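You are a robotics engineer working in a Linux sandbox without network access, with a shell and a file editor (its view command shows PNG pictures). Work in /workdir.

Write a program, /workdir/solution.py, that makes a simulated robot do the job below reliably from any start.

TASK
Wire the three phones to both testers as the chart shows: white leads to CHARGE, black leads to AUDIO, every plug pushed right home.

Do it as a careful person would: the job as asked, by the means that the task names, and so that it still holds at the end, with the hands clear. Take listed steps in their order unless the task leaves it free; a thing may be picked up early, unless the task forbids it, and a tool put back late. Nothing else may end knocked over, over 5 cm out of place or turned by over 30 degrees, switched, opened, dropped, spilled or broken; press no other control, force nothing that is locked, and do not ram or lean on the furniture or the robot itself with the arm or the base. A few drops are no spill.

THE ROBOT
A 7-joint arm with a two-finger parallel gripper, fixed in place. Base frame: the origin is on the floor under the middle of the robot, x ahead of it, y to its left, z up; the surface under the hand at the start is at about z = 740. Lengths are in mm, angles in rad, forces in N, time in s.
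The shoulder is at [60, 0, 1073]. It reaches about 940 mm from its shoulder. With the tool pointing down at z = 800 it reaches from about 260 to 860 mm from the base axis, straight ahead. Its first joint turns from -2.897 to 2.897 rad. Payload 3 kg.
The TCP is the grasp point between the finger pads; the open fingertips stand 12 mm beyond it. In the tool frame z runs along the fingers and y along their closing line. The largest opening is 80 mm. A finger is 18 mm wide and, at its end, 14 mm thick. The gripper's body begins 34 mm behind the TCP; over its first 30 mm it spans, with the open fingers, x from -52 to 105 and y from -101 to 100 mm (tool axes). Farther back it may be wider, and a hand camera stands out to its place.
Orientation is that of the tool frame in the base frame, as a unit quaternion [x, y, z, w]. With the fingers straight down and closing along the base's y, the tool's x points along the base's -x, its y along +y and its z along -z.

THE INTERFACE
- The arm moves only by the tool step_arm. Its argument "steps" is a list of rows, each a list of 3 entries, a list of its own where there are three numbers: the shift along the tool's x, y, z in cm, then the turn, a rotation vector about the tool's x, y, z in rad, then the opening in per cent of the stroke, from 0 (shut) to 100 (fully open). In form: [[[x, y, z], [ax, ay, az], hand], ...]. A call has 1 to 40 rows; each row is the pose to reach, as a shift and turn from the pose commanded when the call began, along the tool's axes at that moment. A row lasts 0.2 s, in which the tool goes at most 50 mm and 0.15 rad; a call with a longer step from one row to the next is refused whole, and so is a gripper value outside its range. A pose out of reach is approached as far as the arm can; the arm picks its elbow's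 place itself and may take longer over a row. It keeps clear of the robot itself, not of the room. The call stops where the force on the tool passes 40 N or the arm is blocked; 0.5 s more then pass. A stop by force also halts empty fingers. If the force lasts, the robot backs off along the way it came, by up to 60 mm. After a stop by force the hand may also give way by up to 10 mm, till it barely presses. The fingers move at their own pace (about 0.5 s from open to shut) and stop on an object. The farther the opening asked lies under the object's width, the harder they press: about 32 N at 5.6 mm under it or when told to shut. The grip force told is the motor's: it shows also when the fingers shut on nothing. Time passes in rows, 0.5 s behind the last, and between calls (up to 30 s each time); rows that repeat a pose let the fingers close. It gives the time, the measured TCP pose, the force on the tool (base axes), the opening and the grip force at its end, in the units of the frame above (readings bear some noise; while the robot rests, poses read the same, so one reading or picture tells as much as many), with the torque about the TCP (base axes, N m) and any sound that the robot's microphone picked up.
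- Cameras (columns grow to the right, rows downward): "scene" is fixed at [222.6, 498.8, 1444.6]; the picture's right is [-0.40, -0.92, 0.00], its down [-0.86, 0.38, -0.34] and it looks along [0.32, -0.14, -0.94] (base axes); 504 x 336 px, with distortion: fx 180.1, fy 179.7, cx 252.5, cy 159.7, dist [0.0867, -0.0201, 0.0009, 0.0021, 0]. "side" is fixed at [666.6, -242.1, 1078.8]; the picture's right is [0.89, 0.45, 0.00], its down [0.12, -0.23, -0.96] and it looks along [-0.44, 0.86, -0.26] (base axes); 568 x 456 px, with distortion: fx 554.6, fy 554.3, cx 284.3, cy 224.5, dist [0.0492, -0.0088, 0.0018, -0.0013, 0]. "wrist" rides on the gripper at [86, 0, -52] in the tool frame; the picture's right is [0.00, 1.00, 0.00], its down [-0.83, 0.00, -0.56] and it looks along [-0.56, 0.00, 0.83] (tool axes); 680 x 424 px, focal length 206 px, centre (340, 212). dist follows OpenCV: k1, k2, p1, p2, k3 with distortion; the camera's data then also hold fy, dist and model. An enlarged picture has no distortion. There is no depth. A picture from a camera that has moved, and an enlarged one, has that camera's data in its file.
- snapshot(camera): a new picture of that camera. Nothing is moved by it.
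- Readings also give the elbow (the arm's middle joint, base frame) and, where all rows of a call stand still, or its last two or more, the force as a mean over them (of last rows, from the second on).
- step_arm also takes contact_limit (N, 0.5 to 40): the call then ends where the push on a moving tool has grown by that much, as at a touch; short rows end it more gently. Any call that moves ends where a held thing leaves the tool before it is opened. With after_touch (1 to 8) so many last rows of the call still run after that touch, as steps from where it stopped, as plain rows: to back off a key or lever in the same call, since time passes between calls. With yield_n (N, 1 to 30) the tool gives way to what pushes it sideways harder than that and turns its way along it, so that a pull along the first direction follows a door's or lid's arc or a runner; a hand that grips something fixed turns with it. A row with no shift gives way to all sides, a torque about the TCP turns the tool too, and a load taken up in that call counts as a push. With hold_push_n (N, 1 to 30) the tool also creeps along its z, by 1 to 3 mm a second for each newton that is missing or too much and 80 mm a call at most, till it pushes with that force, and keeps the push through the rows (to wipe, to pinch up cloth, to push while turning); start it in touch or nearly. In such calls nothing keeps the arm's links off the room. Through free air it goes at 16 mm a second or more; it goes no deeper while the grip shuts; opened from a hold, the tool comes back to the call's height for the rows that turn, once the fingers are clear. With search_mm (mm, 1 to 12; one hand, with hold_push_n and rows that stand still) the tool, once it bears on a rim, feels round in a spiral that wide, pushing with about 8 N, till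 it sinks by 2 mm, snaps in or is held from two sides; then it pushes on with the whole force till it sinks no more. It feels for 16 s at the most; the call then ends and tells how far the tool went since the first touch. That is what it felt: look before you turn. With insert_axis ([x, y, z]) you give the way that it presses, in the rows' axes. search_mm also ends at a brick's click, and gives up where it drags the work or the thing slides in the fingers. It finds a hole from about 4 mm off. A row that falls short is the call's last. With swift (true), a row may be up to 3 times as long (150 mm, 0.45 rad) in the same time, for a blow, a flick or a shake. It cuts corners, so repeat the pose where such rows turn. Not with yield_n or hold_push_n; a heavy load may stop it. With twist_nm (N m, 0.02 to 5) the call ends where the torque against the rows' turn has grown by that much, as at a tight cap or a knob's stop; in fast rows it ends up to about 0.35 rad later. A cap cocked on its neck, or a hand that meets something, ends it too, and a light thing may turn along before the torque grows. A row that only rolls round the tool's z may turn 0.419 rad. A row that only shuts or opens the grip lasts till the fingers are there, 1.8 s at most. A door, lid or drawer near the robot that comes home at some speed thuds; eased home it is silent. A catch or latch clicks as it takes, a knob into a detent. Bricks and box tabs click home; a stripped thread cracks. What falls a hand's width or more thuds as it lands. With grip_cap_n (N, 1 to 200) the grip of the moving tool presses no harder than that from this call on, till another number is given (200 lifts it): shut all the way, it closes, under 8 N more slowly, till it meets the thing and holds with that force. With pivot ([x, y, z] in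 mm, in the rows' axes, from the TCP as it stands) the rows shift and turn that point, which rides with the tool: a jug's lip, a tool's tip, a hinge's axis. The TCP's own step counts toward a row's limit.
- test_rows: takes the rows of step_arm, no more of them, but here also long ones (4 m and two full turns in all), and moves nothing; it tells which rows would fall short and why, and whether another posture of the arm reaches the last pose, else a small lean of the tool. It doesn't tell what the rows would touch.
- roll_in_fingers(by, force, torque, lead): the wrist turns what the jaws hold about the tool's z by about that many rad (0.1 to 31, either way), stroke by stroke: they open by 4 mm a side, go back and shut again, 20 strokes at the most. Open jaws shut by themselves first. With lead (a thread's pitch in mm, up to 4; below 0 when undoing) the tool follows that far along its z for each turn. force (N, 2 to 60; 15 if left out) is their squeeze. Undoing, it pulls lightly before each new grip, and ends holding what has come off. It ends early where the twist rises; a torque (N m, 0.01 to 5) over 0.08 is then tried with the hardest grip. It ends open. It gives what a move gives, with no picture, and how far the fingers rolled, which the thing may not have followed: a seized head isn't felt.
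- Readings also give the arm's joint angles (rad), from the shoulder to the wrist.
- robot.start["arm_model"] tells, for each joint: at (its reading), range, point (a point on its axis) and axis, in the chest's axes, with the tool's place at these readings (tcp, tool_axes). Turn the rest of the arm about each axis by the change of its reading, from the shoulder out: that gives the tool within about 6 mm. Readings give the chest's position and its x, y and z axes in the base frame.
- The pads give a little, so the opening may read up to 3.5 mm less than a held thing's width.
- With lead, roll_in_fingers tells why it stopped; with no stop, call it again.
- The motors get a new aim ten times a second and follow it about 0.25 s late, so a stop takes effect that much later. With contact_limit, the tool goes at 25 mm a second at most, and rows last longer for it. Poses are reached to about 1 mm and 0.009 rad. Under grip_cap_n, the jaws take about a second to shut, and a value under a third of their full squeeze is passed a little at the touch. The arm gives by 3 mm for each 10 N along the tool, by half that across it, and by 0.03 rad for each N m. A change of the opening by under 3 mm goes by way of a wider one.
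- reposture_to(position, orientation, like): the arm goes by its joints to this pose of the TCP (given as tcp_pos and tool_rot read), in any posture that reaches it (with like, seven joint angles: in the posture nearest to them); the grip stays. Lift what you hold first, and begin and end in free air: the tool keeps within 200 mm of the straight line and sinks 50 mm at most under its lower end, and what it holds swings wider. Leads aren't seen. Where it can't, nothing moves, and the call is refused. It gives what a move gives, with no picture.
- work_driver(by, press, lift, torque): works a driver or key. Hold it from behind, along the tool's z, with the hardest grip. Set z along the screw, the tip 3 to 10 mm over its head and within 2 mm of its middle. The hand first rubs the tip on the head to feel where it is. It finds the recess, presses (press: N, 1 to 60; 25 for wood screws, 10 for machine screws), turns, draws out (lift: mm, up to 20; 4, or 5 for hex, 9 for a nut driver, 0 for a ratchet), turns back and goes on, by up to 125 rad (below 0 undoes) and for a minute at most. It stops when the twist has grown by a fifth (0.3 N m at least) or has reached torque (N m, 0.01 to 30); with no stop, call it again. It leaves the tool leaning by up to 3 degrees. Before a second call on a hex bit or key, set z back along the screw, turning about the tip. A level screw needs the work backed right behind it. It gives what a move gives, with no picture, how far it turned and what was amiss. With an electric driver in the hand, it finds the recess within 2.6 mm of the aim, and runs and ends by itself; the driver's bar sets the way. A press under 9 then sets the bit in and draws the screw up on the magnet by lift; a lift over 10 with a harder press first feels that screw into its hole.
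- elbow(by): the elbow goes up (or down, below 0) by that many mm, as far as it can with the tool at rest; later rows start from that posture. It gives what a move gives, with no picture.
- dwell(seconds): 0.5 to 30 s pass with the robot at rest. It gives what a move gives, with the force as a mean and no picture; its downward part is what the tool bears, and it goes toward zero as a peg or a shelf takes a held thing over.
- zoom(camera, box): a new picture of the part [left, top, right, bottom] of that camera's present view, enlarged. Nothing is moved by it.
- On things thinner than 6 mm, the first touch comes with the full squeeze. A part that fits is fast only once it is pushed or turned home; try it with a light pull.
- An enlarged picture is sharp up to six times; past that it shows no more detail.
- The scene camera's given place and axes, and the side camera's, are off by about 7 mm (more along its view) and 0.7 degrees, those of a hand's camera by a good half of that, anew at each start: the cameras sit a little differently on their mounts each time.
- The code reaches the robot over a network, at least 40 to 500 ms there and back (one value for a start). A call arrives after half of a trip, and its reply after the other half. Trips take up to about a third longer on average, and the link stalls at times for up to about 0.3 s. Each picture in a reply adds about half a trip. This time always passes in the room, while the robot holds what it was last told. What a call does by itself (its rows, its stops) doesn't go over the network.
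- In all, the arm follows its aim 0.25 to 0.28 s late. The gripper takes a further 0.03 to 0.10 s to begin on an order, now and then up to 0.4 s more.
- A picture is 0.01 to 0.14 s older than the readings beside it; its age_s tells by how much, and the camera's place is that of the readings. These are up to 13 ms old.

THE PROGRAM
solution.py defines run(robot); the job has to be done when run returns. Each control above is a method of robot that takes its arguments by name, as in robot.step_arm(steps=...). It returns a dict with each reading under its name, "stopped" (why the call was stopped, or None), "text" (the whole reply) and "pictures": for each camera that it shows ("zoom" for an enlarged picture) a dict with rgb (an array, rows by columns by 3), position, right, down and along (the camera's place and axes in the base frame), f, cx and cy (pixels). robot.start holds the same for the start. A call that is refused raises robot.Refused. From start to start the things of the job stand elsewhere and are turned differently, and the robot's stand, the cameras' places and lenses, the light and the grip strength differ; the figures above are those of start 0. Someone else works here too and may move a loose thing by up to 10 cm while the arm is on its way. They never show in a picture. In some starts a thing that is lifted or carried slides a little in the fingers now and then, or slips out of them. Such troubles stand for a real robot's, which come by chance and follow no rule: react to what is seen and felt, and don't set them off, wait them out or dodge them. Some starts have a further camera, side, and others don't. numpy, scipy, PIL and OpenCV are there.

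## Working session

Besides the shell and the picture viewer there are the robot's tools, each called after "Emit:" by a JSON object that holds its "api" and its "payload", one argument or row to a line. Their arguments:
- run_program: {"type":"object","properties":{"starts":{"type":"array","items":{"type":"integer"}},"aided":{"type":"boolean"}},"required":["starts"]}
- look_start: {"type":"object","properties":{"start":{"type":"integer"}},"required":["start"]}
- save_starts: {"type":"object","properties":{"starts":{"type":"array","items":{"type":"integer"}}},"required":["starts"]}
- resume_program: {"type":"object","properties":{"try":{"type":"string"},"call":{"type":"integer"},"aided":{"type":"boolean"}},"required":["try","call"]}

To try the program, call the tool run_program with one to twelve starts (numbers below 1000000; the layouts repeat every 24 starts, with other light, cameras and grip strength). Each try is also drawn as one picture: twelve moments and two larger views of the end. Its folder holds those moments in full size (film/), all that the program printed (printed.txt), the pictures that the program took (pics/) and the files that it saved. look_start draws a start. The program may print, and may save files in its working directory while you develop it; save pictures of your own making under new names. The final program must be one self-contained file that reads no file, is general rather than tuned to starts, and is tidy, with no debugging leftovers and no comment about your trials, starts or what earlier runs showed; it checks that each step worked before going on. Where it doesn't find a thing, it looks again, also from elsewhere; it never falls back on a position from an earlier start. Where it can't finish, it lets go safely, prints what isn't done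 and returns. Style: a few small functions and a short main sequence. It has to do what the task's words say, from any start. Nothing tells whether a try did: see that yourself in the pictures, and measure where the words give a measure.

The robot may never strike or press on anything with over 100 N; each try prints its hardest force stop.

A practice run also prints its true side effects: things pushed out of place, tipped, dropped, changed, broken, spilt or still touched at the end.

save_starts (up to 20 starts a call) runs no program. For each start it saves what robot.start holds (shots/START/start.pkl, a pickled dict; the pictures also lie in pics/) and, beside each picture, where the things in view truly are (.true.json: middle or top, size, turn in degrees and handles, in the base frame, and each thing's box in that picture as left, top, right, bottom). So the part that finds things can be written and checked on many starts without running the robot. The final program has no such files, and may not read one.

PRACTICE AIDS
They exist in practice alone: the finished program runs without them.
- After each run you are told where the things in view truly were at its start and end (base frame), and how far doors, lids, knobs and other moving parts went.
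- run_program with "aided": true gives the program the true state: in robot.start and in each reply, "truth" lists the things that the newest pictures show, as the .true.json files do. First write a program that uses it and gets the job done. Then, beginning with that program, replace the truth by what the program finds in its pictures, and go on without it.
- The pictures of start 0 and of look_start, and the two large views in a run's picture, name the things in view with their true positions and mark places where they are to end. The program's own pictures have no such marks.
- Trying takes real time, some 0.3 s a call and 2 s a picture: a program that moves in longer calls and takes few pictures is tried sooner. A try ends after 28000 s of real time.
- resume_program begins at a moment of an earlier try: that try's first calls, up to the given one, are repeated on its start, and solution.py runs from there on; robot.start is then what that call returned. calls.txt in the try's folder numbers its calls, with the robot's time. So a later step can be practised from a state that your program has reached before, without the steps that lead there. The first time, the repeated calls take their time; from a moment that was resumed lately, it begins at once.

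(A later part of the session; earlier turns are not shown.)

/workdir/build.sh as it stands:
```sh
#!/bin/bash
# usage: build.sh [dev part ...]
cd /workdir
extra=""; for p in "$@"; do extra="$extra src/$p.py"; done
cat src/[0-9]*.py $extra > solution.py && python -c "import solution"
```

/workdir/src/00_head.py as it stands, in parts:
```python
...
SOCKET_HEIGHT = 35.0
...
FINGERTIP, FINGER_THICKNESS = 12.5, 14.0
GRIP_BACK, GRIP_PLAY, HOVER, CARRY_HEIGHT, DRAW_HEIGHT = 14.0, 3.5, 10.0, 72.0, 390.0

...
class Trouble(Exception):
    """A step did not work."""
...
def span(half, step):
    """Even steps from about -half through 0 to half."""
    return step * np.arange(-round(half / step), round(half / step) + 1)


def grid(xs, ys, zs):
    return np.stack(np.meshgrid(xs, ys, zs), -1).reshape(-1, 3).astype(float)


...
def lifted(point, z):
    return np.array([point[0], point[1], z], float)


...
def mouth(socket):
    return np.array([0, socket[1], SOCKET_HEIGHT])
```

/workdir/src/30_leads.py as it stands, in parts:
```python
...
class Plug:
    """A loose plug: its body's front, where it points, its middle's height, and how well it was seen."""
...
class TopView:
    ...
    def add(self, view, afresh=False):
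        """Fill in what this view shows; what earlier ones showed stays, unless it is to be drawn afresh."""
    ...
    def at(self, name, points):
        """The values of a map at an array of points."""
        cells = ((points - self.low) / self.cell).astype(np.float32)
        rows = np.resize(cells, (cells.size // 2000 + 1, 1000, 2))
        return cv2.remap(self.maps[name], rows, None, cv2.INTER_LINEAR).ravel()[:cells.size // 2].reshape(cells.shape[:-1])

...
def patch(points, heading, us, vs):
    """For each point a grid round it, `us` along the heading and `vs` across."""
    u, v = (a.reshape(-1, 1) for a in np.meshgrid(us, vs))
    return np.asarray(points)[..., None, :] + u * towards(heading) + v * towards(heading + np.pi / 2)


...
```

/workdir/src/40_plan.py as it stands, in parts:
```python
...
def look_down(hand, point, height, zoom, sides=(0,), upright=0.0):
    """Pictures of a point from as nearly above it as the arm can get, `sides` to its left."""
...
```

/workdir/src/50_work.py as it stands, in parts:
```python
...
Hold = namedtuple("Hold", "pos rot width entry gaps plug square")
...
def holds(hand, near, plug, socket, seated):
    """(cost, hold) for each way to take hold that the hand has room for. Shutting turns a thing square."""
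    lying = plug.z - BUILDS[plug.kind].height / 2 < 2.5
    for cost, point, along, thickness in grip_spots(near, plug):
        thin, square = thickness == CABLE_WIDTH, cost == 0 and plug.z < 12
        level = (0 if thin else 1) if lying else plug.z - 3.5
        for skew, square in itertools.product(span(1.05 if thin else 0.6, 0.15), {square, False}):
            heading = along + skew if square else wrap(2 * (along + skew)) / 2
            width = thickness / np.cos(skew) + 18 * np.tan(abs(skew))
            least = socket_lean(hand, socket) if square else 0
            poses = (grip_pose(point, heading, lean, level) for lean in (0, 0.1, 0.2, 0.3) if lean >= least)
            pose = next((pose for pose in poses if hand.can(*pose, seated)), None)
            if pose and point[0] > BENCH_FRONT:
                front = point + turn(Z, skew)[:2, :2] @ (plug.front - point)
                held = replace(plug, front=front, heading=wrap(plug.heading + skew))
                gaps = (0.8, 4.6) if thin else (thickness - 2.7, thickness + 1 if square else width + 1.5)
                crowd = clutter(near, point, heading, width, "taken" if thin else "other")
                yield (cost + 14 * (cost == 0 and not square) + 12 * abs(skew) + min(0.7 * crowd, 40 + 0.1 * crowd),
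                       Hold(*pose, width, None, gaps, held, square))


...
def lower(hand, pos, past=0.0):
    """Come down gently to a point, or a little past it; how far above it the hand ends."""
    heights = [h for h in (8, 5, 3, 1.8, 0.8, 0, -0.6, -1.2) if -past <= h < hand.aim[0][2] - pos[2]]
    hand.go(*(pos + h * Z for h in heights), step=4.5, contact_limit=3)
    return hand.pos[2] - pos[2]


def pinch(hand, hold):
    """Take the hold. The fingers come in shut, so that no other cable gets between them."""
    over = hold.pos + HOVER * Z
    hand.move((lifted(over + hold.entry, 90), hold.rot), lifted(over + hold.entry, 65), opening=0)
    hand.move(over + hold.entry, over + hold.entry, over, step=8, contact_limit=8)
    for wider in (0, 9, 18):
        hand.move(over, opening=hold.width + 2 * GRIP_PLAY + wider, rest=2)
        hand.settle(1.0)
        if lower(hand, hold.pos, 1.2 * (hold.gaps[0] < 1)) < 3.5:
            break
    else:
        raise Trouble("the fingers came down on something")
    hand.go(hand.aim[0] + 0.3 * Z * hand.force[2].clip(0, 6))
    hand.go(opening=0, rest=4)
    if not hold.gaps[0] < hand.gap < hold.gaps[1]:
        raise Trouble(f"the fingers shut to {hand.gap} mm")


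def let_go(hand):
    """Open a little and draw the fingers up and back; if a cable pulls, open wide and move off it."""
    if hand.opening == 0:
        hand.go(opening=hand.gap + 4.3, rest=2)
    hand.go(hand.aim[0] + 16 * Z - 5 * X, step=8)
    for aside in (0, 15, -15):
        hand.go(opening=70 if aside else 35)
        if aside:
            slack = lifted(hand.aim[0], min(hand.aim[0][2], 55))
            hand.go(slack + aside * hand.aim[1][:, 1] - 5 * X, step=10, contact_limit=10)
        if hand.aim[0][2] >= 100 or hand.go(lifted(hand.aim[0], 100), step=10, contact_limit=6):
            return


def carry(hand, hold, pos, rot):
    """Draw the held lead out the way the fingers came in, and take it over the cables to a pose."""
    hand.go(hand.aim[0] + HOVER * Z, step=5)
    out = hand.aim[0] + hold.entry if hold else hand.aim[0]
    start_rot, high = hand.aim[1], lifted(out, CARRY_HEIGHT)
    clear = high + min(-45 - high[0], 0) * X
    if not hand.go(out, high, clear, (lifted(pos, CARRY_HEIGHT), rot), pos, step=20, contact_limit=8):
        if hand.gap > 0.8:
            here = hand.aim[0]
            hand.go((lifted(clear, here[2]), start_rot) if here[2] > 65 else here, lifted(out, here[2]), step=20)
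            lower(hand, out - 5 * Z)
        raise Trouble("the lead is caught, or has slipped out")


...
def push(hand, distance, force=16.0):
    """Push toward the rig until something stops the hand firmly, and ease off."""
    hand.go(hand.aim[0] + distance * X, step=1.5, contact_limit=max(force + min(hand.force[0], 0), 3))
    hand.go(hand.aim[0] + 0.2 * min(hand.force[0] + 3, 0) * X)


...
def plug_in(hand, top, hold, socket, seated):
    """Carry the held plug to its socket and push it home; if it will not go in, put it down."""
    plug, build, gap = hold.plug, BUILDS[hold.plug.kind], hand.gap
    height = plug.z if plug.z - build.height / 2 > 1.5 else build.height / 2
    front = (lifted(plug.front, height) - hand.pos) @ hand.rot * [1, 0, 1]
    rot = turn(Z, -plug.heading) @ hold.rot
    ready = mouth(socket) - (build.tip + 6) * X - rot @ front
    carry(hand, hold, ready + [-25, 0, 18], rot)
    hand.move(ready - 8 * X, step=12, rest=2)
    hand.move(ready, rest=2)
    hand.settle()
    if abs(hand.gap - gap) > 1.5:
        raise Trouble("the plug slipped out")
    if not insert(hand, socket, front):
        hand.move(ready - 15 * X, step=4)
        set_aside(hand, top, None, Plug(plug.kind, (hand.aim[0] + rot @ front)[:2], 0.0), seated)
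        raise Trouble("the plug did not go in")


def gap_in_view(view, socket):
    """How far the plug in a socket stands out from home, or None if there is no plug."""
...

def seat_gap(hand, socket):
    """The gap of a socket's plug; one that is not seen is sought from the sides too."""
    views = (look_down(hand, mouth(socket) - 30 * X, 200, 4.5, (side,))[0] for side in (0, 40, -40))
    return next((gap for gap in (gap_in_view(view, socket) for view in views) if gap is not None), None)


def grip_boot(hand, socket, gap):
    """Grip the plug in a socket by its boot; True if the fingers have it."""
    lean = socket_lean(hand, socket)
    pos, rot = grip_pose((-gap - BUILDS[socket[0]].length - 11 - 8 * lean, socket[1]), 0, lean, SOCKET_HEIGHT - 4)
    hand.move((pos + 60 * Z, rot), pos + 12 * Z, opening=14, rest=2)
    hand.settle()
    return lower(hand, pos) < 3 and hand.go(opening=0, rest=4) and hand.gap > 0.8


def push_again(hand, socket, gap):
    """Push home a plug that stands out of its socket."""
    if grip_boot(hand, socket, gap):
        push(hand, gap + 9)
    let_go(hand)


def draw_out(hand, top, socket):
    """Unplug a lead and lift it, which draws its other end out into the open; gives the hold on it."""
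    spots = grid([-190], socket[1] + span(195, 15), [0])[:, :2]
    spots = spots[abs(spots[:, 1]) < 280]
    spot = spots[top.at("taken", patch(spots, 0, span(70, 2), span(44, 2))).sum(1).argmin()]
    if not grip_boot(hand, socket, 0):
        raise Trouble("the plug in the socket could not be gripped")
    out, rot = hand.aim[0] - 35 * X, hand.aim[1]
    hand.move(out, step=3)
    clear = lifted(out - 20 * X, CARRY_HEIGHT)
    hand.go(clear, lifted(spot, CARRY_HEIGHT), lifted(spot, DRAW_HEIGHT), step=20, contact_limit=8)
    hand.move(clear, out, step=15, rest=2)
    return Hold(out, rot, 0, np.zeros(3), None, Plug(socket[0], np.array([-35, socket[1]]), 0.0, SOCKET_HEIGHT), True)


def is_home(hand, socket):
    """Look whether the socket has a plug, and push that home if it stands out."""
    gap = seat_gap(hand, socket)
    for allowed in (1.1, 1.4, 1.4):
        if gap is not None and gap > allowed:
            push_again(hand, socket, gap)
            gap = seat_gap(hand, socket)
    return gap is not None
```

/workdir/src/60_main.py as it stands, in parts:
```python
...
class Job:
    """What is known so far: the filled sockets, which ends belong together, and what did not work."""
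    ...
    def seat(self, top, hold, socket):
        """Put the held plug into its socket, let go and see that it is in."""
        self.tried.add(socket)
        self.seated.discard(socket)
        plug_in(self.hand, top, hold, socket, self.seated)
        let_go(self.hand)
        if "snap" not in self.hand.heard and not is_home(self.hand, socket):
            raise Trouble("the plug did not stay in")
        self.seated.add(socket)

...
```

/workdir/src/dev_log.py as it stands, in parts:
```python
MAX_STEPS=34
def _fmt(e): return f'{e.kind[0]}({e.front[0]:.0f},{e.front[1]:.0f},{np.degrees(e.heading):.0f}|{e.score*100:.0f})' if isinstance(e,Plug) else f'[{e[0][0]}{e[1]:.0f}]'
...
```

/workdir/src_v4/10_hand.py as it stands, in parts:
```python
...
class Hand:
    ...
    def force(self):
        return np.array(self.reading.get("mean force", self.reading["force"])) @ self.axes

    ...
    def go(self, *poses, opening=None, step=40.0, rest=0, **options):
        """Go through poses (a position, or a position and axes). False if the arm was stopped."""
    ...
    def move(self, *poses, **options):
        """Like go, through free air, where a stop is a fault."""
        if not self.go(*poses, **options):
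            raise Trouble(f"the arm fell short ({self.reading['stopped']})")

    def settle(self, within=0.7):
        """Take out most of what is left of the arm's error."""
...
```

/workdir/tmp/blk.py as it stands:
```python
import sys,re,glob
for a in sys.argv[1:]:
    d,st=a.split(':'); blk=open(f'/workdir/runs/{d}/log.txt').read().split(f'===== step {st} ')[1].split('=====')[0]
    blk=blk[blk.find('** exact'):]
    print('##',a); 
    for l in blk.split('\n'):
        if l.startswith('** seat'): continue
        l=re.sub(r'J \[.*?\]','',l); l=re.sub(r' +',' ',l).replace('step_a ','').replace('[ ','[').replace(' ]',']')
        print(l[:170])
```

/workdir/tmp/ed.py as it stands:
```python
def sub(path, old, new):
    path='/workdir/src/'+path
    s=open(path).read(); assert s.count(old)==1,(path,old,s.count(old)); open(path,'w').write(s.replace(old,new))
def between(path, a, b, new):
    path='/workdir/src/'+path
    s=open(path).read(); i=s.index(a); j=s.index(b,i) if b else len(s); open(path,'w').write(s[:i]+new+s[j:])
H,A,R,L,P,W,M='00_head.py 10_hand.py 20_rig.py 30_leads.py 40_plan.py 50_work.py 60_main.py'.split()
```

```bash
cd /workdir && rm -rf src_v5 && cp -r src src_v5 && cd tmp && cat > e1.py <<'E'
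from ed import *
sub(H,"10.0, 72.0, 390.0","10.0, 72.0, 435.0")
# draw out
between(W,'def draw_out(','def is_home(','''def draw_out(hand, top, socket):
    """Unplug a lead, lift it and trail its other end along the bench's front; gives the hold on it."""
    spots = grid([-250], socket[1] + span(150, 15), [0])[:, :2]
    spots = spots[abs(spots[:, 1]) < 200]
    y = spots[top.at("taken", patch(spots, 0, span(40, 2), span(40, 2))).sum(1).argmin(), 1]
    start, end = ([-190, y + np.copysign(1, y) * shift, CARRY_HEIGHT] for shift in (-170, 70))
    if not grip_boot(hand, socket, 0):
        raise Trouble("the plug in the socket could not be gripped")
    out, rot = hand.aim[0] - 35 * X, hand.aim[1]
    hand.move(out, step=3)
    clear = lifted(out - 20 * X, CARRY_HEIGHT)
    hand.go(clear, np.array(start), lifted(start, DRAW_HEIGHT), lifted(end, DRAW_HEIGHT - 30), step=20, contact_limit=8)
    hand.move(clear, out, step=15, rest=2)
    return Hold(out, rot, 0, np.zeros(3), None, Plug(socket[0], np.array([-35, socket[1]]), 0.0, SOCKET_HEIGHT), True)


''')
# seats
between(W,'def seat_gap(','def grip_boot(','''def seat_gap(hand, socket):
    """The gap of a socket's plug, or None; one that does not seem nearly home is viewed from the sides too."""
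    gaps = []
    for side in (0, 40, -40):
        gap = gap_in_view(look_down(hand, mouth(socket) - 30 * X, 200, 4.5, (side,))[0], socket)
        gaps += [] if gap is None else [gap]
        if min(gaps, default=np.inf) < 3:
            break
    return min(gaps, default=None)


''')
between(W,'def push_again(','def draw_out(','''def push_again(hand, socket, gap):
    """Push home a plug that stands out of its socket; gives the gap that is left, or None if no plug is in it."""
    there = grip_boot(hand, socket, gap)
    if there:
        push(hand, gap + 9)
    let_go(hand)
    return seat_gap(hand, socket) if there or gap < 3 else None


''')
sub(W,'''            push_again(hand, socket, gap)
            gap = seat_gap(hand, socket)
    return gap is not None''','''            gap = push_again(hand, socket, gap)
    return gap is not None and gap < 3''')
# second cable in the grip
sub(W,"thickness + 1 if square else width + 1.5","thickness - 0.1 if square else width + 1.5")
sub(W,'''        raise Trouble(f"the fingers shut to {hand.gap} mm")
''','''        raise Trouble(f"the fingers shut to {hand.gap} mm")
    if hold.square and hand.force[2] > 3.5:
        raise Trouble("the fingers rode up on a cable")
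''')
sub(W,'''def let_go(hand):''','''def let_go(hand, height=100):''')
sub(W,'''hand.aim[0][2] >= 100 or hand.go(lifted(hand.aim[0], 100), step=10, contact_limit=6)''','''hand.aim[0][2] >= height or hand.go(lifted(hand.aim[0], height), step=10, contact_limit=6)''')
sub(M,'''                let_go(self.hand)
        raise''','''                let_go(self.hand, 220)
        raise''')
sub(W,'''        if hand.gap > 0.8:
            here = hand.aim[0]
            hand.go((lifted(clear, here[2]), start_rot) if here[2] > 65 else here, lifted(out, here[2]), step=20)
            lower(hand, out - 5 * Z)
''','''        if hand.gap > 0.8:
            if hand.aim[0][2] > CARRY_HEIGHT - 7:
                hand.go((clear, start_rot), high, step=20, contact_limit=12)
            lower(hand, lifted(hand.aim[0], out[2] - 5))
''')
sub(W,'''    hand.move(ready - 8 * X, step=12, rest=2)
    hand.move(ready, rest=2)
    hand.settle()
''','''    if hand.go(ready - 8 * X, ready - 8 * X, ready, step=8, contact_limit=6):
        hand.go(rest=2)
        hand.settle()
''')
E
python e1.py && grep -n "def plug_in" -A20 ../src/50_work.py
```

```text
206:def plug_in(hand, top, hold, socket, seated):
207-    """Carry the held plug to its socket and push it home; if it will not go in, put it down."""
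208-    plug, build, gap = hold.plug, BUILDS[hold.plug.kind], hand.gap
209-    height = plug.z if plug.z - build.height / 2 > 1.5 else build.height / 2
210-    front = (lifted(plug.front, height) - hand.pos) @ hand.rot * [1, 0, 1]
211-    rot = turn(Z, -plug.heading) @ hold.rot
212-    ready = mouth(socket) - (build.tip + 6) * X - rot @ front
213-    carry(hand, hold, ready + [-25, 0, 18], rot)
214-    if hand.go(ready - 8 * X, ready - 8 * X, ready, step=8, contact_limit=6):
215-        hand.go(rest=2)
216-        hand.settle()
217-    if abs(hand.gap - gap) > 1.5:
218-        raise Trouble("the plug slipped out")
219-    if not insert(hand, socket, front):
220-        hand.move(ready - 15 * X, step=4)
221-        set_aside(hand, top, None, Plug(plug.kind, (hand.aim[0] + rot @ front)[:2], 0.0), seated)
222-        raise Trouble("the plug did not go in")
223-
224-
225-def gap_in_view(view, socket):
226-    """How far the plug in a socket stands out from home, or None if there is no plug."""
```

```bash
cd /workdir/tmp && python blk.py 021_start55:13 | cut -c1-200 | head -30; python blk.py 021_start55:14 | cut -c1-200 | head -24
```

```text
## 021_start55:13
** exact 0.6s j(-47,-171,13|57) [-46.6 -170.7] z 5.0 p 0 TRUE black front [-38.3 -166.9] z4.0 h21 tilt90
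** hold 0.3s SQUARE [-61. -174. 14.] h21 lean 0.1 skew 0.15 w10.8 entry [-4. -12.] clutter 0
462 t806 n6 pos [-65.3 -186.6 65.5] h21 F [-0.6 0.6 -0.6] gap 0.0 
463 t810 n9 contact=8 pos [-60.8 -174.2 23.8] h21 F [0.2 0.5 -0.1] gap 0.0 
464 t811 n3 pos [-60.8 -174.2 23.8] h21 F [-0.1 -0.1 -0.1] gap 17.8 
465 t813 n6 contact=3 pos [-60.6 -174.2 14.] h21 F [0.3 0.1 -0.4] gap 17.8 
466 t814 n1 pos [-60.6 -174.3 14.1] h21 F [0.2 -0. 0.2] gap 17.8 
467 t815 n5 pos [-60.7 -174.5 14.4] h21 F [-0.7 -0.4 1.5] gap 7.0 
** gripped gap 7.0 above 0.2 TRUE black front [-35.3 -166.1] z5.0 h16 tilt88
469 t816 n2 pos [-61. -174.2 23.5] h21 F [-0.6 -0. 1.1] gap 6.9 
470 t821 n9 contact=8 pos [-60.1 -198.1 64.] h0 F [-0.9 0.4 -0.9] gap 7.0 
471 t822 n5 pos [-43. -198.2 46.] h0 F [-0.1 -0.1 -0.6] gap 7.0 
472 t824 n3 pos [-39.8 -198.5 44.9] h0 F [-15.9 0.8 2.6] gap 7.0 
473 t825 n3 pos [-39.9 -198.3 43.9] h-0 F [-27.1 1.1 3.3] gap 7.0 
474 t826 n3 pos [-39.8 -198.3 43.4] h-0 F [-33.2 0.6 2.2] gap 6.9 
475 t827 n3 pos [-39.4 -198.7 42.6] h-0 F [-38.8 0.6 0.8] gap 6.9 
** ready: [j-198] front at [-24.7 -0.8 -2.8] TRUE black front [-12.3 -200.] z34.0 h-4 tilt92
477 t828 n16 contact=5 pos [-39.6 -199.4 42.1] h-0 F [-4.2 0.8 1.5] gap 7.0 STOP stopped in row 2: the force on the tool passed its limit at 42 N (the readings are from a
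478 t829 n1 pos [-40. -199.2 42.] h0 F [-1.4 0.4 -0.1] gap 6.9 
479 t836 n4 hold_pu=10 search_=4.0 insert_=[-1. 0. 0.1] pos [-32.4 -195.6 44.1] h0 F [-7.2 0.4 0.4] gap 6.9 STOP stopped in row 4: it sank and bears again, or is held fro
 TEXT mean force: [-5.39, -4.79, 0.36] | the tool went since the first touch: [2.5, 7.7, 2.2] | stops so far: 1, the hardest at 42 N | stopped in row 4: it sank and bears
480 t837 n18 contact=8.8 pos [-32.3 -195.6 44.1] h0 F [-0.1 0.2 -0.2] gap 6.9 touch 
481 t838 n1 pos [-32.3 -195.6 44.] h-0 F [0. 0.5 -0.2] gap 6.9 
482 t839 n1 pos [-32.3 -195.6 44.1] h0 F [4.2 0.4 -0.7] gap 6.9 
483 t851 n4 hold_pu=10 search_=5.0 insert_=[-1. -0. 0.1] pos [-32.1 -195.4 43.6] h-1 F [-7.7 -1.2 0.6] gap 5.6 STOP stopped in row 4: it sank and bears again, or is held 
 TEXT mean force: [-4.63, -6.31, 0.6] | the tool went since the first touch: [0.2, 0.7, -0.5] | heard: snap | stops so far: 1, the hardest at 42 N | stopped in row 4: it 
484 t852 n18 contact=12.3 pos [-32.3 -195.9 43.2] h-1 F [-1.8 -2.9 0.] gap 3.5 touch 
485 t853 n1 pos [-32.3 -195.6 43.6] h-1 F [0.1 -3.5 -1.5] gap 3.5 
** pushed True True [-17.8 1.8 -2.]
## 021_start55:14
```

```bash
cd /workdir/tmp && cat > e2.py <<'E'
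from ed import *
sub(W,'''            if hand.aim[0][2] > CARRY_HEIGHT - 7:
                hand.go((clear, start_rot), high, step=20, contact_limit=12)
''','''            if hand.aim[0][2] > 55 and np.linalg.norm((hand.aim[0] - out)[:2]) > 8:
                hand.go((clear, start_rot), high, step=20, contact_limit=12)
''')
E
python e2.py && cd .. && ./build.sh dev_common dev_log && python tmp/smoke.py 1 2 2>&1 | tail -5; cat tmp/smoke.py | head -40
```

```text
these sockets are still empty: [('wide', 230.0), ('wide', 198.0), ('wide', 166.0), ('slim', 89.0), ('slim', 3.0), ('slim', -83.0), ('jack', 62.0), ('jack', -24.0), ('jack', -110.0), ('jack', -166.0), ('jack', -198.0), ('jack', -230.0)]
import sys,os; sys.path.insert(0,'/workdir/tmp'); sys.path.insert(0,'/workdir')
import numpy as np,cv2,pickle,glob
from sv import mosaic
from scipy.spatial.transform import Rotation as R
os.makedirs('/tmp/smoke',exist_ok=True); os.chdir('/tmp/smoke')
import solution as P
d='/workdir/runs/015_start20'; step=int(sys.argv[1])
M=mosaic(d,step,cell=0.5)[::-1,::-1].transpose(1,0,2).copy()
o,ax,mount,sh,seated=pickle.load(open(f'{d}/f{step:02d}.pkl','rb'))
class Fake:
    class Refused(Exception): pass
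    def __init__(s):
        s.p=np.array([-130.,0,230]); s.r=P.tool_axes(); s.g=80; s.n=0
        s.start=s.read(); s.start['chest position']=sh; s.start['arm_model']={'point':[[0,0,0]]}
    def read(s): return {'tcp_pos':s.p.copy(),'tool_rot':R.from_matrix(s.r).as_quat(),'force':[0,0,0],'finger_gap':s.g,'stopped':None,'joint angles':[0]*7,'clock':0,'text':''}
    def step_arm(s,steps,**k):
        import json; json.dumps([steps,k]); assert len(steps)<=40
        a,b,c=steps[-1]; s.p=s.p+s.r@np.array(a)*10; s.r=s.r@R.from_rotvec(b).as_matrix(); s.g=c*0.8 if c or s.p[2]>70 and s.g>17 or s.g==0 else (s.g-8 if s.g>s.hold else s.g)
        if c: s.hold=s.g-1
        return s.read()
    hold=0
    def zoom(s,camera,box):
        eye=s.p+s.r@P.CAMERA_PLACE; A=s.r@P.CAMERA_AXES; z=680/(box[2]-box[0]); f=206*z; c=(np.array([340,212])-box[:2])*z
        u,v=np.meshgrid(np.arange(680),np.arange(424)); ray=np.stack([(u-c[0])/f,(v-c[1])/f,np.ones(u.shape)],-1)@A.T
        pt=eye+ray*((4-eye[2])/ray[...,2:]); rgb=cv2.remap(M,np.float32((pt[...,:2]-[-380,-400])/0.5),None,1,borderMode=cv2.BORDER_REPLICATE)
        return {'text':'','pictures':{'zoom':dict(rgb=rgb,f=f,cx=c[0],cy=c[1],position=eye,right=A[:,0],down=A[:,1],along=A[:,2])}}
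h=P.Hand(Fake()); links=[(('wide', 166.0), ('slim', 89.0)), (('wide', 230.0), ('slim', 3.0)), (('wide', 198.0), ('slim', -83.0)), (('jack', -198.0), ('jack', 62.0)), (('jack', -230.0), ('jack', -24.0)), (('jack', -166.0), ('jack', -110.0))]
j=P.Job(h,links); j.seated=set(seated); P.MAX_STEPS=int(sys.argv[2])
try: j.wire()
except P.Trouble as e: print(e)
P.push_again(h,('wide',166.),1.5)
```

```bash
cd /workdir && cat > src/dev_force.py <<'E'
_look_over=Job.look_over; _forced=set()
def _lo(self):
    n=len(self.seated)
    if n==11 and n not in _forced and int(self.hand.origin[0]*10)%2: _forced.add(n); self.stalled=4
    return _look_over(self)
Job.look_over=_lo
E
sed -i 's/^MAX_STEPS=34/MAX_STEPS=36/' src/dev_log.py && ./build.sh dev_common dev_log dev_force
```

```text
(no output)
```

Emit:
{"api": "run_program", "payload": {
  "starts": [118,117,103,110,115,108,100,96,98,105,106,113],
  "aided": true
}}

```text
start 118: the program ran to its end; ended at 947 s after 571 calls; force stops 0; side effects: none; picture: runs/022_start118/film.png
truly, at the start (base frame, mm): white usb lead middle [746.0, -158.0, 742.0]; wide white plug middle [870.0, -182.0, 744.0], turned -111.0 degrees; slim white plug middle [856.0, -221.0, 743.0], turned -111.0 degrees; white usb lead middle [565.0, -96.0, 742.0]; wide white plug middle [645.0, -195.0, 744.0], turned -151.0 degrees; slim white plug middle [609.0, -215.0, 743.0], turned -151.0 degrees; white usb lead middle [486.0, -195.0, 742.0]; wide white plug middle [584.0, -276.0, 744.0], turned -139.0 degrees; slim white plug middle [552.0, -304.0, 743.0], turned -139.0 degrees; black audio lead middle [395.0, -278.0, 742.0]; black plug middle [510.0, -343.0, 744.0], turned -127.0 degrees; black plug middle [487.0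, -366.0, 744.0], turned -130.0 degrees; black audio lead middle [372.0, -304.0, 753.0]; black plug middle [455.0, -407.0, 744.0], turned -136.0 degrees; black plug middle [426.0, -414.0, 744.0], turned -137.0 degrees; black audio lead middle [331.0, -475.0, 742.0]
truly, at the end (base frame, mm): white usb lead middle [587.0, -279.0, 768.0]; wide white plug middle [729.0, -223.0, 775.0], turned -134.0 degrees; slim white plug middle [532.0, -421.0, 775.0], turned -137.0 degrees; white usb lead middle [604.0, -177.0, 754.0]; wide white plug middle [707.0, -245.0, 775.0], turned -135.0 degrees; slim white plug middle [653.0, -300.0, 775.0], turned -136.0 degrees; white usb lead middle [594.0, -202.0, 757.0]; wide white plug middle [752.0, -199.0, 775.0], turned -137.0 degrees; slim white plug middle [592.0, -361.0, 775.0], turned -136.0 degrees; black audio lead middle [421.0, -372.0, 756.0]; black plug middle [575.0, -383.0, 775.0], turned -135.0 degrees; black plug middle [429.0, -528.0, 775.0], turned -135.0 degrees; black audio lead middle [425.0, -360.0, 754.0]; black plug middle [515.0, -443.0, 775.0], turned -135.0 degrees; black plug middle [475.0, -483.0, 775.0], turned -135.0 degrees; black audio lead middle [493.0, -362.0, 768.0]
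16 steps: All twelve plugs are home.

start 117: the program ran to its end; ended at 733 s after 440 calls; force stops 0; side effects: none; picture: runs/022_start117/film.png
truly, at the start (base frame, mm): white usb lead middle [72.0, 630.0, 742.0]; wide white plug middle [120.0, 747.0, 744.0], turned -32.0 degrees; slim white plug middle [156.0, 725.0, 743.0], turned -32.0 degrees; white usb lead middle [108.0, 571.0, 742.0]; wide white plug middle [176.0, 678.0, 744.0], turned -42.0 degrees; slim white plug middle [207.0, 650.0, 743.0], turned -42.0 degrees; white usb lead middle [175.0, 537.0, 742.0]; wide white plug middle [249.0, 640.0, 744.0], turned -45.0 degrees; slim white plug middle [278.0, 611.0, 743.0], turned -45.0 degrees; black audio lead middle [239.0, 474.0, 744.0]; black plug middle [298.0, 587.0, 744.0], turned -37.0 degrees; black plug middle [332.0, 562.0, 744.0], turned -37.0 degrees; black audio lead middle [192.0, 429.0, 742.0]; black plug middle [289.0, 517.0, 744.0], turned -57.0 degrees; black plug middle [312.0, 481.0, 744.0], turned -57.0 degrees; black audio lead middle [464.0, 302.0, 742.0]
truly, at the end (base frame, mm): white usb lead middle [210.0, 600.0, 759.0]; wide white plug middle [187.0, 765.0, 775.0], turned -46.0 degrees; slim white plug middle [386.0, 567.0, 775.0], turned -46.0 degrees; white usb lead middle [143.0, 639.0, 754.0]; wide white plug middle [210.0, 742.0, 775.0], turned -45.0 degrees; slim white plug middle [265.0, 688.0, 775.0], turned -45.0 degrees; white usb lead middle [176.0, 625.0, 756.0]; wide white plug middle [165.0, 787.0, 775.0], turned -45.0 degrees; slim white plug middle [326.0, 627.0, 775.0], turned -45.0 degrees; black audio lead middle [348.0, 441.0, 755.0]; black plug middle [448.0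, 510.0, 775.0], turned -45.0 degrees; black plug middle [408.0, 550.0, 775.0], turned -45.0 degrees; black audio lead middle [337.0, 455.0, 756.0]; black plug middle [348.0, 610.0, 775.0], turned -44.0 degrees; black plug middle [493.0, 464.0, 775.0], turned -45.0 degrees; black audio lead middle [330.0, 529.0, 767.0]
12 steps: All twelve plugs are home.

start 103: the program ran to its end; ended at 1268 s after 612 calls; force stops 1, the hardest at 40 N; side effects: none; picture: runs/022_start103/film.png
truly, at the start (base frame, mm): white usb lead middle [126.0, 535.0, 742.0]; wide white plug middle [207.0, 632.0, 744.0], turned -48.0 degrees; slim white plug middle [235.0, 601.0, 743.0], turned -48.0 degrees; white usb lead middle [154.0, 459.0, 742.0]; wide white plug middle [264.0, 523.0, 744.0], turned -71.0 degrees; slim white plug middle [278.0, 483.0, 743.0], turned -71.0 degrees; white usb lead middle [270.0, 382.0, 742.0]; wide white plug middle [364.0, 467.0, 744.0], turned -58.0 degrees; slim white plug middle [387.0, 432.0, 743.0], turned -58.0 degrees; black audio lead middle [380.0, 232.0, 743.0]; black plug middle [398.0, 360.0, 744.0], turned -22.0 degrees; black plug middle [436.0, 349.0, 744.0], turned -21.0 degrees; black audio lead middle [409.0, 229.0, 744.0]; black plug middle [493.0, 327.0, 744.0], turned -46.0 degrees; black plug middle [521.0, 296.0, 744.0], turned -49.0 degrees; black audio lead middle [605.0, 158.0, 742.0]
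truly, at the end (base frame, mm): white usb lead middle [274.0, 452.0, 757.0]; wide white plug middle [271.0, 611.0, 775.0], turned -45.0 degrees; slim white plug middle [432.0, 450.0, 775.0], turned -45.0 degrees; white usb lead middle [321.0, 419.0, 760.0]; wide white plug middle [294.0, 587.0, 775.0], turned -43.0 degrees; slim white plug middle [492.0, 390.0, 775.0], turned -46.0 degrees; white usb lead middle [254.0, 455.0, 754.0]; wide white plug middle [316.0, 565.0, 775.0], turned -45.0 degrees; slim white plug middle [371.0, 511.0, 775.0], turned -46.0 degrees; black audio lead middle [492.0, 303.0, 762.0]; black plug middle [454.0, 433.0, 775.0], turned -44.0 degrees; black plug middle [599.0, 287.0, 775.0], turned -44.0 degrees; black audio lead middle [420.0, 330.0, 765.0]; black plug middle [393.0, 494.0, 775.0], turned -45.0 degrees; black plug middle [576.0, 311.0, 775.0], turned 122.0 degrees; black audio lead middle [427.0, 309.0, 752.0]
16 steps: All twelve plugs are home.

start 110: the program ran to its end; ended at 1828 s after 1157 calls; force stops 0; side effects: none; picture: runs/022_start110/film.png
truly, at the start (base frame, mm): white usb lead middle [56.0, 513.0, 743.0]; wide white plug middle [99.0, 635.0, 744.0], turned -28.0 degrees; slim white plug middle [132.0, 611.0, 743.0], turned -31.0 degrees; white usb lead middle [83.0, 508.0, 744.0]; wide white plug middle [178.0, 591.0, 744.0], turned -54.0 degrees; slim white plug middle [200.0, 556.0, 743.0], turned -58.0 degrees; white usb lead middle [188.0, 463.0, 742.0]; wide white plug middle [286.0, 543.0, 744.0], turned -60.0 degrees; slim white plug middle [307.0, 507.0, 743.0], turned -60.0 degrees; black audio lead middle [271.0, 368.0, 744.0]; black plug middle [341.0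, 476.0, 744.0], turned -42.0 degrees; black plug middle [374.0, 450.0, 744.0], turned -45.0 degrees; black audio lead middle [276.0, 342.0, 743.0]; black plug middle [392.0, 394.0, 744.0], turned -77.0 degrees; black plug middle [407.0, 357.0, 744.0], turned -70.0 degrees; black audio lead middle [512.0, 307.0, 742.0]
truly, at the end (base frame, mm): white usb lead middle [282.0, 472.0, 761.0]; wide white plug middle [195.0, 403.0, 748.0], turned -166.0 degrees; slim white plug middle [394.0, 557.0, 790.0], turned -57.0 degrees; white usb lead middle [254.0, 484.0, 757.0]; wide white plug middle [222.0, 659.0, 774.0], turned -45.0 degrees; slim white plug middle [422.0, 460.0, 774.0], turned -46.0 degrees; white usb lead middle [187.0, 522.0, 754.0]; wide white plug middle [245.0, 636.0, 775.0], turned -45.0 degrees; slim white plug middle [299.0, 582.0, 775.0], turned -45.0 degrees; black audio lead middle [373.0, 353.0, 752.0]; black plug middle [383.0, 504.0, 775.0], turned -45.0 degrees; black plug middle [528.0, 359.0, 775.0], turned -45.0 degrees; black audio lead middle [357.0, 359.0, 755.0]; black plug middle [443.0, 443.0, 775.0], turned -45.0 degrees; black plug middle [483.0, 404.0, 775.0], turned -45.0 degrees; black audio lead middle [330.0, 447.0, 772.0]
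36 steps: Not done: these sockets are still empty: [('wide', 230.0), ('slim', 3.0)]

start 115: the program ran to its end; ended at 2272 s after 1154 calls; force stops 1, the hardest at 40 N; side effects: none; picture: runs/022_start115/film.png
truly, at the start (base frame, mm): white usb lead middle [126.0, 503.0, 742.0]; wide white plug middle [159.0, 626.0, 744.0], turned -25.0 degrees; slim white plug middle [197.0, 609.0, 743.0], turned -25.0 degrees; white usb lead middle [192.0, 451.0, 743.0]; wide white plug middle [230.0, 567.0, 744.0], turned -33.0 degrees; slim white plug middle [267.0, 556.0, 743.0], turned -30.0 degrees; white usb lead middle [217.0, 399.0, 743.0]; wide white plug middle [312.0, 484.0, 744.0], turned -56.0 degrees; slim white plug middle [334.0, 449.0, 743.0], turned -58.0 degrees; black audio lead middle [287.0, 271.0, 743.0]; black plug middle [356.0, 387.0, 744.0], turned -33.0 degrees; black plug middle [368.0, 363.0, 744.0], turned -36.0 degrees; black audio lead middle [331.0, 258.0, 743.0]; black plug middle [432.0, 337.0, 744.0], turned -55.0 degrees; black plug middle [453.0, 307.0, 744.0], turned -64.0 degrees; black audio lead middle [425.0, 172.0, 742.0]
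truly, at the end (base frame, mm): white usb lead middle [257.0, 474.0, 758.0]; wide white plug middle [282.0, 598.0, 774.0], turned -38.0 degrees; slim white plug middle [336.0, 546.0, 775.0], turned -45.0 degrees; white usb lead middle [266.0, 485.0, 758.0]; wide white plug middle [258.0, 623.0, 775.0], turned -45.0 degrees; slim white plug middle [407.0, 443.0, 755.0], turned -12.0 degrees; white usb lead middle [274.0, 481.0, 758.0]; wide white plug middle [234.0, 647.0, 775.0], turned -51.0 degrees; slim white plug middle [397.0, 485.0, 774.0], turned -45.0 degrees; black audio lead middle [405.0, 320.0, 756.0]; black plug middle [418.0, 468.0, 775.0], turned -45.0 degrees; black plug middle [564.0, 323.0, 775.0], turned -45.0 degrees; black audio lead middle [418.0, 292.0, 757.0]; black plug middle [479.0, 408.0, 775.0], turned -45.0 degrees; black plug middle [518.0, 368.0, 775.0], turned -45.0 degrees; black audio lead middle [383.0, 351.0, 758.0]
36 steps: Not done: these sockets are still empty: [('slim', -83.0)]

start 108: the program ran to its end; ended at 2235 s after 1182 calls; force stops 0; side effects: none; picture: runs/022_start108/film.png
truly, at the start (base frame, mm): white usb lead middle [301.0, 462.0, 744.0]; wide white plug middle [360.0, 574.0, 744.0], turned -39.0 degrees; slim white plug middle [393.0, 550.0, 744.0], turned -36.0 degrees; white usb lead middle [343.0, 524.0, 745.0]; wide white plug middle [409.0, 629.0, 744.0], turned -43.0 degrees; slim white plug middle [440.0, 601.0, 743.0], turned -43.0 degrees; white usb lead middle [365.0, 495.0, 743.0]; wide white plug middle [464.0, 575.0, 744.0], turned -61.0 degrees; slim white plug middle [483.0, 538.0, 743.0], turned -58.0 degrees; black audio lead middle [420.0, 386.0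, 742.0]; black plug middle [507.0, 482.0, 744.0], turned -51.0 degrees; black plug middle [533.0, 450.0, 744.0], turned -51.0 degrees; black audio lead middle [486.0, 334.0, 742.0]; black plug middle [580.0, 423.0, 744.0], turned -56.0 degrees; black plug middle [604.0, 389.0, 744.0], turned -56.0 degrees; black audio lead middle [613.0, 230.0, 742.0]
truly, at the end (base frame, mm): white usb lead middle [369.0, 546.0, 752.0]; wide white plug middle [466.0, 528.0, 747.0], turned 116.0 degrees; slim white plug middle [475.0, 617.0, 776.0], turned -48.0 degrees; white usb lead middle [424.0, 526.0, 760.0]; wide white plug middle [400.0, 694.0, 775.0], turned -44.0 degrees; slim white plug middle [599.0, 495.0, 775.0], turned -45.0 degrees; white usb lead middle [383.0, 558.0, 752.0]; wide white plug middle [377.0, 717.0, 775.0], turned -45.0 degrees; slim white plug middle [538.0, 557.0, 774.0], turned -45.0 degrees; black audio lead middle [546.0, 392.0, 758.0]; black plug middle [559.0, 540.0, 775.0], turned -45.0 degrees; black plug middle [705.0, 394.0, 775.0], turned -45.0 degrees; black audio lead middle [546.0, 376.0, 754.0]; black plug middle [620.0, 479.0, 775.0], turned -45.0 degrees; black plug middle [660.0, 439.0, 775.0], turned -45.0 degrees; black audio lead middle [527.0, 434.0, 761.0]
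36 steps: Not done: these sockets are still empty: [('wide', 166.0)]

start 100: the program ran to its end; ended at 1004 s after 494 calls; force stops 0; side effects: none; picture: runs/022_start100/film.png
truly, at the start (base frame, mm): white usb lead middle [70.0, 681.0, 742.0]; wide white plug middle [167.0, 764.0, 744.0], turned -59.0 degrees; slim white plug middle [189.0, 728.0, 743.0], turned -59.0 degrees; white usb lead middle [160.0, 572.0, 742.0]; wide white plug middle [264.0, 646.0, 744.0], turned -64.0 degrees; slim white plug middle [282.0, 608.0, 743.0], turned -64.0 degrees; white usb lead middle [232.0, 439.0, 742.0]; wide white plug middle [295.0, 549.0, 744.0], turned -39.0 degrees; slim white plug middle [327.0, 522.0, 743.0], turned -39.0 degrees; black audio lead middle [284.0, 386.0, 742.0]; black plug middle [366.0, 487.0, 744.0], turned -48.0 degrees; black plug middle [394.0, 456.0, 744.0], turned -48.0 degrees; black audio lead middle [365.0, 321.0, 742.0]; black plug middle [419.0, 439.0, 744.0], turned -34.0 degrees; black plug middle [454.0, 416.0, 744.0], turned -34.0 degrees; black audio lead middle [403.0, 241.0, 742.0]
truly, at the end (base frame, mm): white usb lead middle [311.0, 546.0, 765.0]; wide white plug middle [258.0, 694.0, 775.0], turned -45.0 degrees; slim white plug middle [458.0, 495.0, 775.0], turned -45.0 degrees; white usb lead middle [225.0, 554.0, 753.0]; wide white plug middle [281.0, 671.0, 775.0], turned -45.0 degrees; slim white plug middle [336.0, 617.0, 774.0], turned -45.0 degrees; white usb lead middle [239.0, 556.0, 756.0]; wide white plug middle [236.0, 716.0, 775.0], turned -44.0 degrees; slim white plug middle [396.0, 557.0, 775.0], turned -47.0 degrees; black audio lead middle [406.0, 444.0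, 761.0]; black plug middle [418.0, 540.0, 775.0], turned 135.0 degrees; black plug middle [564.0, 394.0, 775.0], turned -45.0 degrees; black audio lead middle [396.0, 388.0, 754.0]; black plug middle [479.0, 478.0, 775.0], turned -44.0 degrees; black plug middle [518.0, 439.0, 775.0], turned -45.0 degrees; black audio lead middle [386.0, 444.0, 760.0]
15 steps: All twelve plugs are home.

start 96: the program ran to its end; ended at 703 s after 459 calls; force stops 0; side effects: none; picture: runs/022_start96/film.png
truly, at the start (base frame, mm): white usb lead middle [69.0, 596.0, 743.0]; wide white plug middle [120.0, 713.0, 744.0], turned -30.0 degrees; slim white plug middle [147.0, 693.0, 743.0], turned -37.0 degrees; white usb lead middle [98.0, 587.0, 744.0]; wide white plug middle [192.0, 672.0, 744.0], turned -56.0 degrees; slim white plug middle [214.0, 637.0, 743.0], turned -58.0 degrees; white usb lead middle [172.0, 467.0, 742.0]; wide white plug middle [263.0, 555.0, 744.0], turned -56.0 degrees; slim white plug middle [287.0, 520.0, 743.0], turned -56.0 degrees; black audio lead middle [264.0, 382.0, 742.0]; black plug middle [311.0, 489.0, 744.0], turned -48.0 degrees; black plug middle [360.0, 484.0, 744.0], turned -34.0 degrees; black audio lead middle [302.0, 333.0, 743.0]; black plug middle [388.0, 428.0, 744.0], turned -48.0 degrees; black plug middle [414.0, 398.0, 744.0], turned -60.0 degrees; black audio lead middle [450.0, 239.0, 742.0]
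truly, at the end (base frame, mm): white usb lead middle [230.0, 612.0, 763.0]; wide white plug middle [200.0, 752.0, 775.0], turned -45.0 degrees; slim white plug middle [361.0, 592.0, 775.0], turned -45.0 degrees; white usb lead middle [205.0, 582.0, 753.0]; wide white plug middle [246.0, 706.0, 775.0], turned -44.0 degrees; slim white plug middle [300.0, 653.0, 775.0], turned -45.0 degrees; white usb lead middle [256.0, 555.0, 758.0]; wide white plug middle [223.0, 729.0, 775.0], turned -44.0 degrees; slim white plug middle [422.0, 531.0, 775.0], turned -45.0 degrees; black audio lead middle [370.0, 421.0, 757.0]; black plug middle [383.0, 575.0, 775.0], turned -44.0 degrees; black plug middle [528.0, 429.0, 775.0], turned -45.0 degrees; black audio lead middle [365.0, 416.0, 754.0]; black plug middle [444.0, 514.0, 775.0], turned -44.0 degrees; black plug middle [483.0, 475.0, 775.0], turned -45.0 degrees; black audio lead middle [336.0, 467.0, 759.0]
14 steps: All twelve plugs are home.

start 98: the program ran to its end; ended at 916 s after 462 calls; force stops 0; side effects: none; picture: runs/022_start98/film.png
truly, at the start (base frame, mm): white usb lead middle [522.0, 383.0, 742.0]; wide white plug middle [649.0, 388.0, 744.0], turned -97.0 degrees; slim white plug middle [644.0, 346.0, 743.0], turned -97.0 degrees; white usb lead middle [437.0, 243.0, 742.0]; wide white plug middle [562.0, 265.0, 744.0], turned -89.0 degrees; slim white plug middle [562.0, 223.0, 743.0], turned -89.0 degrees; white usb lead middle [487.0, 138.0, 742.0]; wide white plug middle [612.0, 162.0, 744.0], turned -89.0 degrees; slim white plug middle [613.0, 120.0, 743.0], turned -89.0 degrees; black audio lead middle [481.0, 62.0, 742.0]; black plug middle [611.0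, 72.0, 744.0], turned -95.0 degrees; black plug middle [607.0, 30.0, 744.0], turned -95.0 degrees; black audio lead middle [453.0, -16.0, 742.0]; black plug middle [583.0, -20.0, 744.0], turned -101.0 degrees; black plug middle [574.0, -61.0, 744.0], turned -101.0 degrees; black audio lead middle [536.0, -220.0, 742.0]
truly, at the end (base frame, mm): white usb lead middle [563.0, 226.0, 757.0]; wide white plug middle [674.0, 340.0, 775.0], turned -90.0 degrees; slim white plug middle [674.0, 113.0, 775.0], turned -90.0 degrees; white usb lead middle [551.0, 235.0, 754.0]; wide white plug middle [673.0, 276.0, 775.0], turned -90.0 degrees; slim white plug middle [674.0, 199.0, 775.0], turned -90.0 degrees; white usb lead middle [572.0, 166.0, 758.0]; wide white plug middle [673.0, 307.0, 775.0], turned -88.0 degrees; slim white plug middle [674.0, 27.0, 775.0], turned -90.0 degrees; black audio lead middle [560.0, -18.0, 756.0]; black plug middle [677.0, 86.0, 775.0], turned -89.0 degrees; black plug middle [677.0, -120.0, 775.0], turned -90.0 degrees; black audio lead middle [555.0, -4.0, 754.0]; black plug middle [677.0, -1.0, 775.0], turned -90.0 degrees; black plug middle [677.0, -56.0, 775.0], turned -90.0 degrees; black audio lead middle [603.0, 44.0, 768.0]
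13 steps: All twelve plugs are home.

start 105: the program ran to its end; ended at 1138 s after 605 calls; force stops 0; side effects: none; picture: runs/022_start105/film.png
truly, at the start (base frame, mm): white usb lead middle [94.0, 689.0, 742.0]; wide white plug middle [177.0, 784.0, 744.0], turned -51.0 degrees; slim white plug middle [204.0, 752.0, 743.0], turned -51.0 degrees; white usb lead middle [141.0, 496.0, 742.0]; wide white plug middle [236.0, 580.0, 744.0], turned -58.0 degrees; slim white plug middle [258.0, 545.0, 743.0], turned -58.0 degrees; white usb lead middle [223.0, 420.0, 743.0]; wide white plug middle [287.0, 525.0, 744.0], turned -51.0 degrees; slim white plug middle [325.0, 502.0, 744.0], turned -42.0 degrees; black audio lead middle [272.0, 422.0, 743.0]; black plug middle [375.0, 502.0, 744.0], turned -62.0 degrees; black plug middle [394.0, 465.0, 744.0], turned -63.0 degrees; black audio lead middle [390.0, 331.0, 743.0]; black plug middle [455.0, 440.0, 744.0], turned -43.0 degrees; black plug middle [490.0, 418.0, 744.0], turned -35.0 degrees; black audio lead middle [322.0, 244.0, 742.0]
truly, at the end (base frame, mm): white usb lead middle [312.0, 550.0, 765.0]; wide white plug middle [258.0, 694.0, 775.0], turned -44.0 degrees; slim white plug middle [457.0, 496.0, 775.0], turned -47.0 degrees; white usb lead middle [221.0, 559.0, 753.0]; wide white plug middle [281.0, 671.0, 775.0], turned -44.0 degrees; slim white plug middle [336.0, 617.0, 775.0], turned -45.0 degrees; white usb lead middle [239.0, 558.0, 755.0]; wide white plug middle [236.0, 717.0, 775.0], turned -45.0 degrees; slim white plug middle [396.0, 557.0, 775.0], turned -47.0 degrees; black audio lead middle [444.0, 421.0, 758.0]; black plug middle [418.0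, 540.0, 775.0], turned -45.0 degrees; black plug middle [564.0, 394.0, 775.0], turned -45.0 degrees; black audio lead middle [441.0, 398.0, 770.0]; black plug middle [479.0, 479.0, 775.0], turned -45.0 degrees; black plug middle [518.0, 439.0, 775.0], turned -45.0 degrees; black audio lead middle [403.0, 445.0, 754.0]
16 steps: All twelve plugs are home.

start 106: the program ran to its end; ended at 2343 s after 1272 calls; force stops 0; side effects: none; picture: runs/022_start106/film.png
truly, at the start (base frame, mm): white usb lead middle [188.0, 434.0, 743.0]; wide white plug middle [257.0, 540.0, 744.0], turned -35.0 degrees; slim white plug middle [285.0, 515.0, 743.0], turned -40.0 degrees; white usb lead middle [227.0, 497.0, 742.0]; wide white plug middle [278.0, 614.0, 744.0], turned -33.0 degrees; slim white plug middle [313.0, 591.0, 743.0], turned -33.0 degrees; white usb lead middle [276.0, 447.0, 742.0]; wide white plug middle [346.0, 553.0, 744.0], turned -41.0 degrees; slim white plug middle [377.0, 525.0, 743.0], turned -43.0 degrees; black audio lead middle [317.0, 338.0, 742.0]; black plug middle [379.0, 452.0, 744.0], turned -38.0 degrees; black plug middle [413.0, 426.0, 744.0], turned -38.0 degrees; black audio lead middle [393.0, 265.0, 742.0]; black plug middle [475.0, 366.0, 744.0], turned -49.0 degrees; black plug middle [503.0, 334.0, 744.0], turned -49.0 degrees; black audio lead middle [483.0, 221.0, 742.0]
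truly, at the end (base frame, mm): white usb lead middle [313.0, 497.0, 757.0]; wide white plug middle [294.0, 658.0, 774.0], turned -43.0 degrees; slim white plug middle [492.0, 461.0, 775.0], turned -47.0 degrees; white usb lead middle [297.0, 511.0, 754.0]; wide white plug middle [271.0, 681.0, 775.0], turned -43.0 degrees; slim white plug middle [432.0, 521.0, 774.0], turned -44.0 degrees; white usb lead middle [396.0, 413.0, 759.0]; wide white plug middle [475.0, 387.0, 748.0], turned 152.0 degrees; slim white plug middle [477.0, 463.0, 750.0], turned -32.0 degrees; black audio lead middle [438.0, 372.0, 751.0]; black plug middle [453.0, 505.0, 775.0], turned -45.0 degrees; black plug middle [599.0, 359.0, 775.0], turned -45.0 degrees; black audio lead middle [433.0, 351.0, 755.0]; black plug middle [514.0, 444.0, 775.0], turned -45.0 degrees; black plug middle [553.0, 404.0, 775.0], turned -46.0 degrees; black audio lead middle [431.0, 419.0, 769.0]
36 steps: Not done: these sockets are still empty: [('wide', 166.0), ('slim', 89.0)]

start 113: the program ran to its end; ended at 730 s after 473 calls; force stops 0; side effects: none; picture: runs/022_start113/film.png
truly, at the start (base frame, mm): white usb lead middle [151.0, 565.0, 742.0]; wide white plug middle [223.0, 670.0, 744.0], turned -44.0 degrees; slim white plug middle [253.0, 641.0, 743.0], turned -44.0 degrees; white usb lead middle [221.0, 480.0, 743.0]; wide white plug middle [295.0, 584.0, 744.0], turned -46.0 degrees; slim white plug middle [324.0, 554.0, 743.0], turned -46.0 degrees; white usb lead middle [252.0, 546.0, 742.0]; wide white plug middle [344.0, 638.0, 744.0], turned -54.0 degrees; slim white plug middle [364.0, 600.0, 743.0], turned -53.0 degrees; black audio lead middle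 [322.0, 432.0, 742.0]; black plug middle [431.0, 503.0, 744.0], turned -66.0 degrees; black plug middle [448.0, 465.0, 744.0], turned -66.0 degrees; black audio lead middle [348.0, 337.0, 742.0]; black plug middle [456.0, 409.0, 744.0], turned -65.0 degrees; black plug middle [473.0, 371.0, 744.0], turned -65.0 degrees; black audio lead middle [523.0, 264.0, 742.0]
truly, at the end (base frame, mm): white usb lead middle [310.0, 558.0, 754.0]; wide white plug middle [306.0, 717.0, 775.0], turned -44.0 degrees; slim white plug middle [467.0, 557.0, 775.0], turned -45.0 degrees; white usb lead middle [341.0, 539.0, 761.0]; wide white plug middle [351.0, 671.0, 776.0], turned -45.0 degrees; slim white plug middle [406.0, 618.0, 775.0], turned -45.0 degrees; white usb lead middle [358.0, 525.0, 759.0]; wide white plug middle [328.0, 694.0, 775.0], turned -45.0 degrees; slim white plug middle [528.0, 496.0, 775.0], turned -45.0 degrees; black audio lead middle [464.0, 425.0, 756.0]; black plug middle [488.0, 540.0, 775.0], turned -45.0 degrees; black plug middle [634.0, 394.0, 775.0], turned -45.0 degrees; black audio lead middle [471.0, 384.0, 755.0]; black plug middle [549.0, 479.0, 775.0], turned -45.0 degrees; black plug middle [589.0, 439.0, 775.0], turned -45.0 degrees; black audio lead middle [459.0, 440.0, 758.0]
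13 steps: All twelve plugs are home.
```

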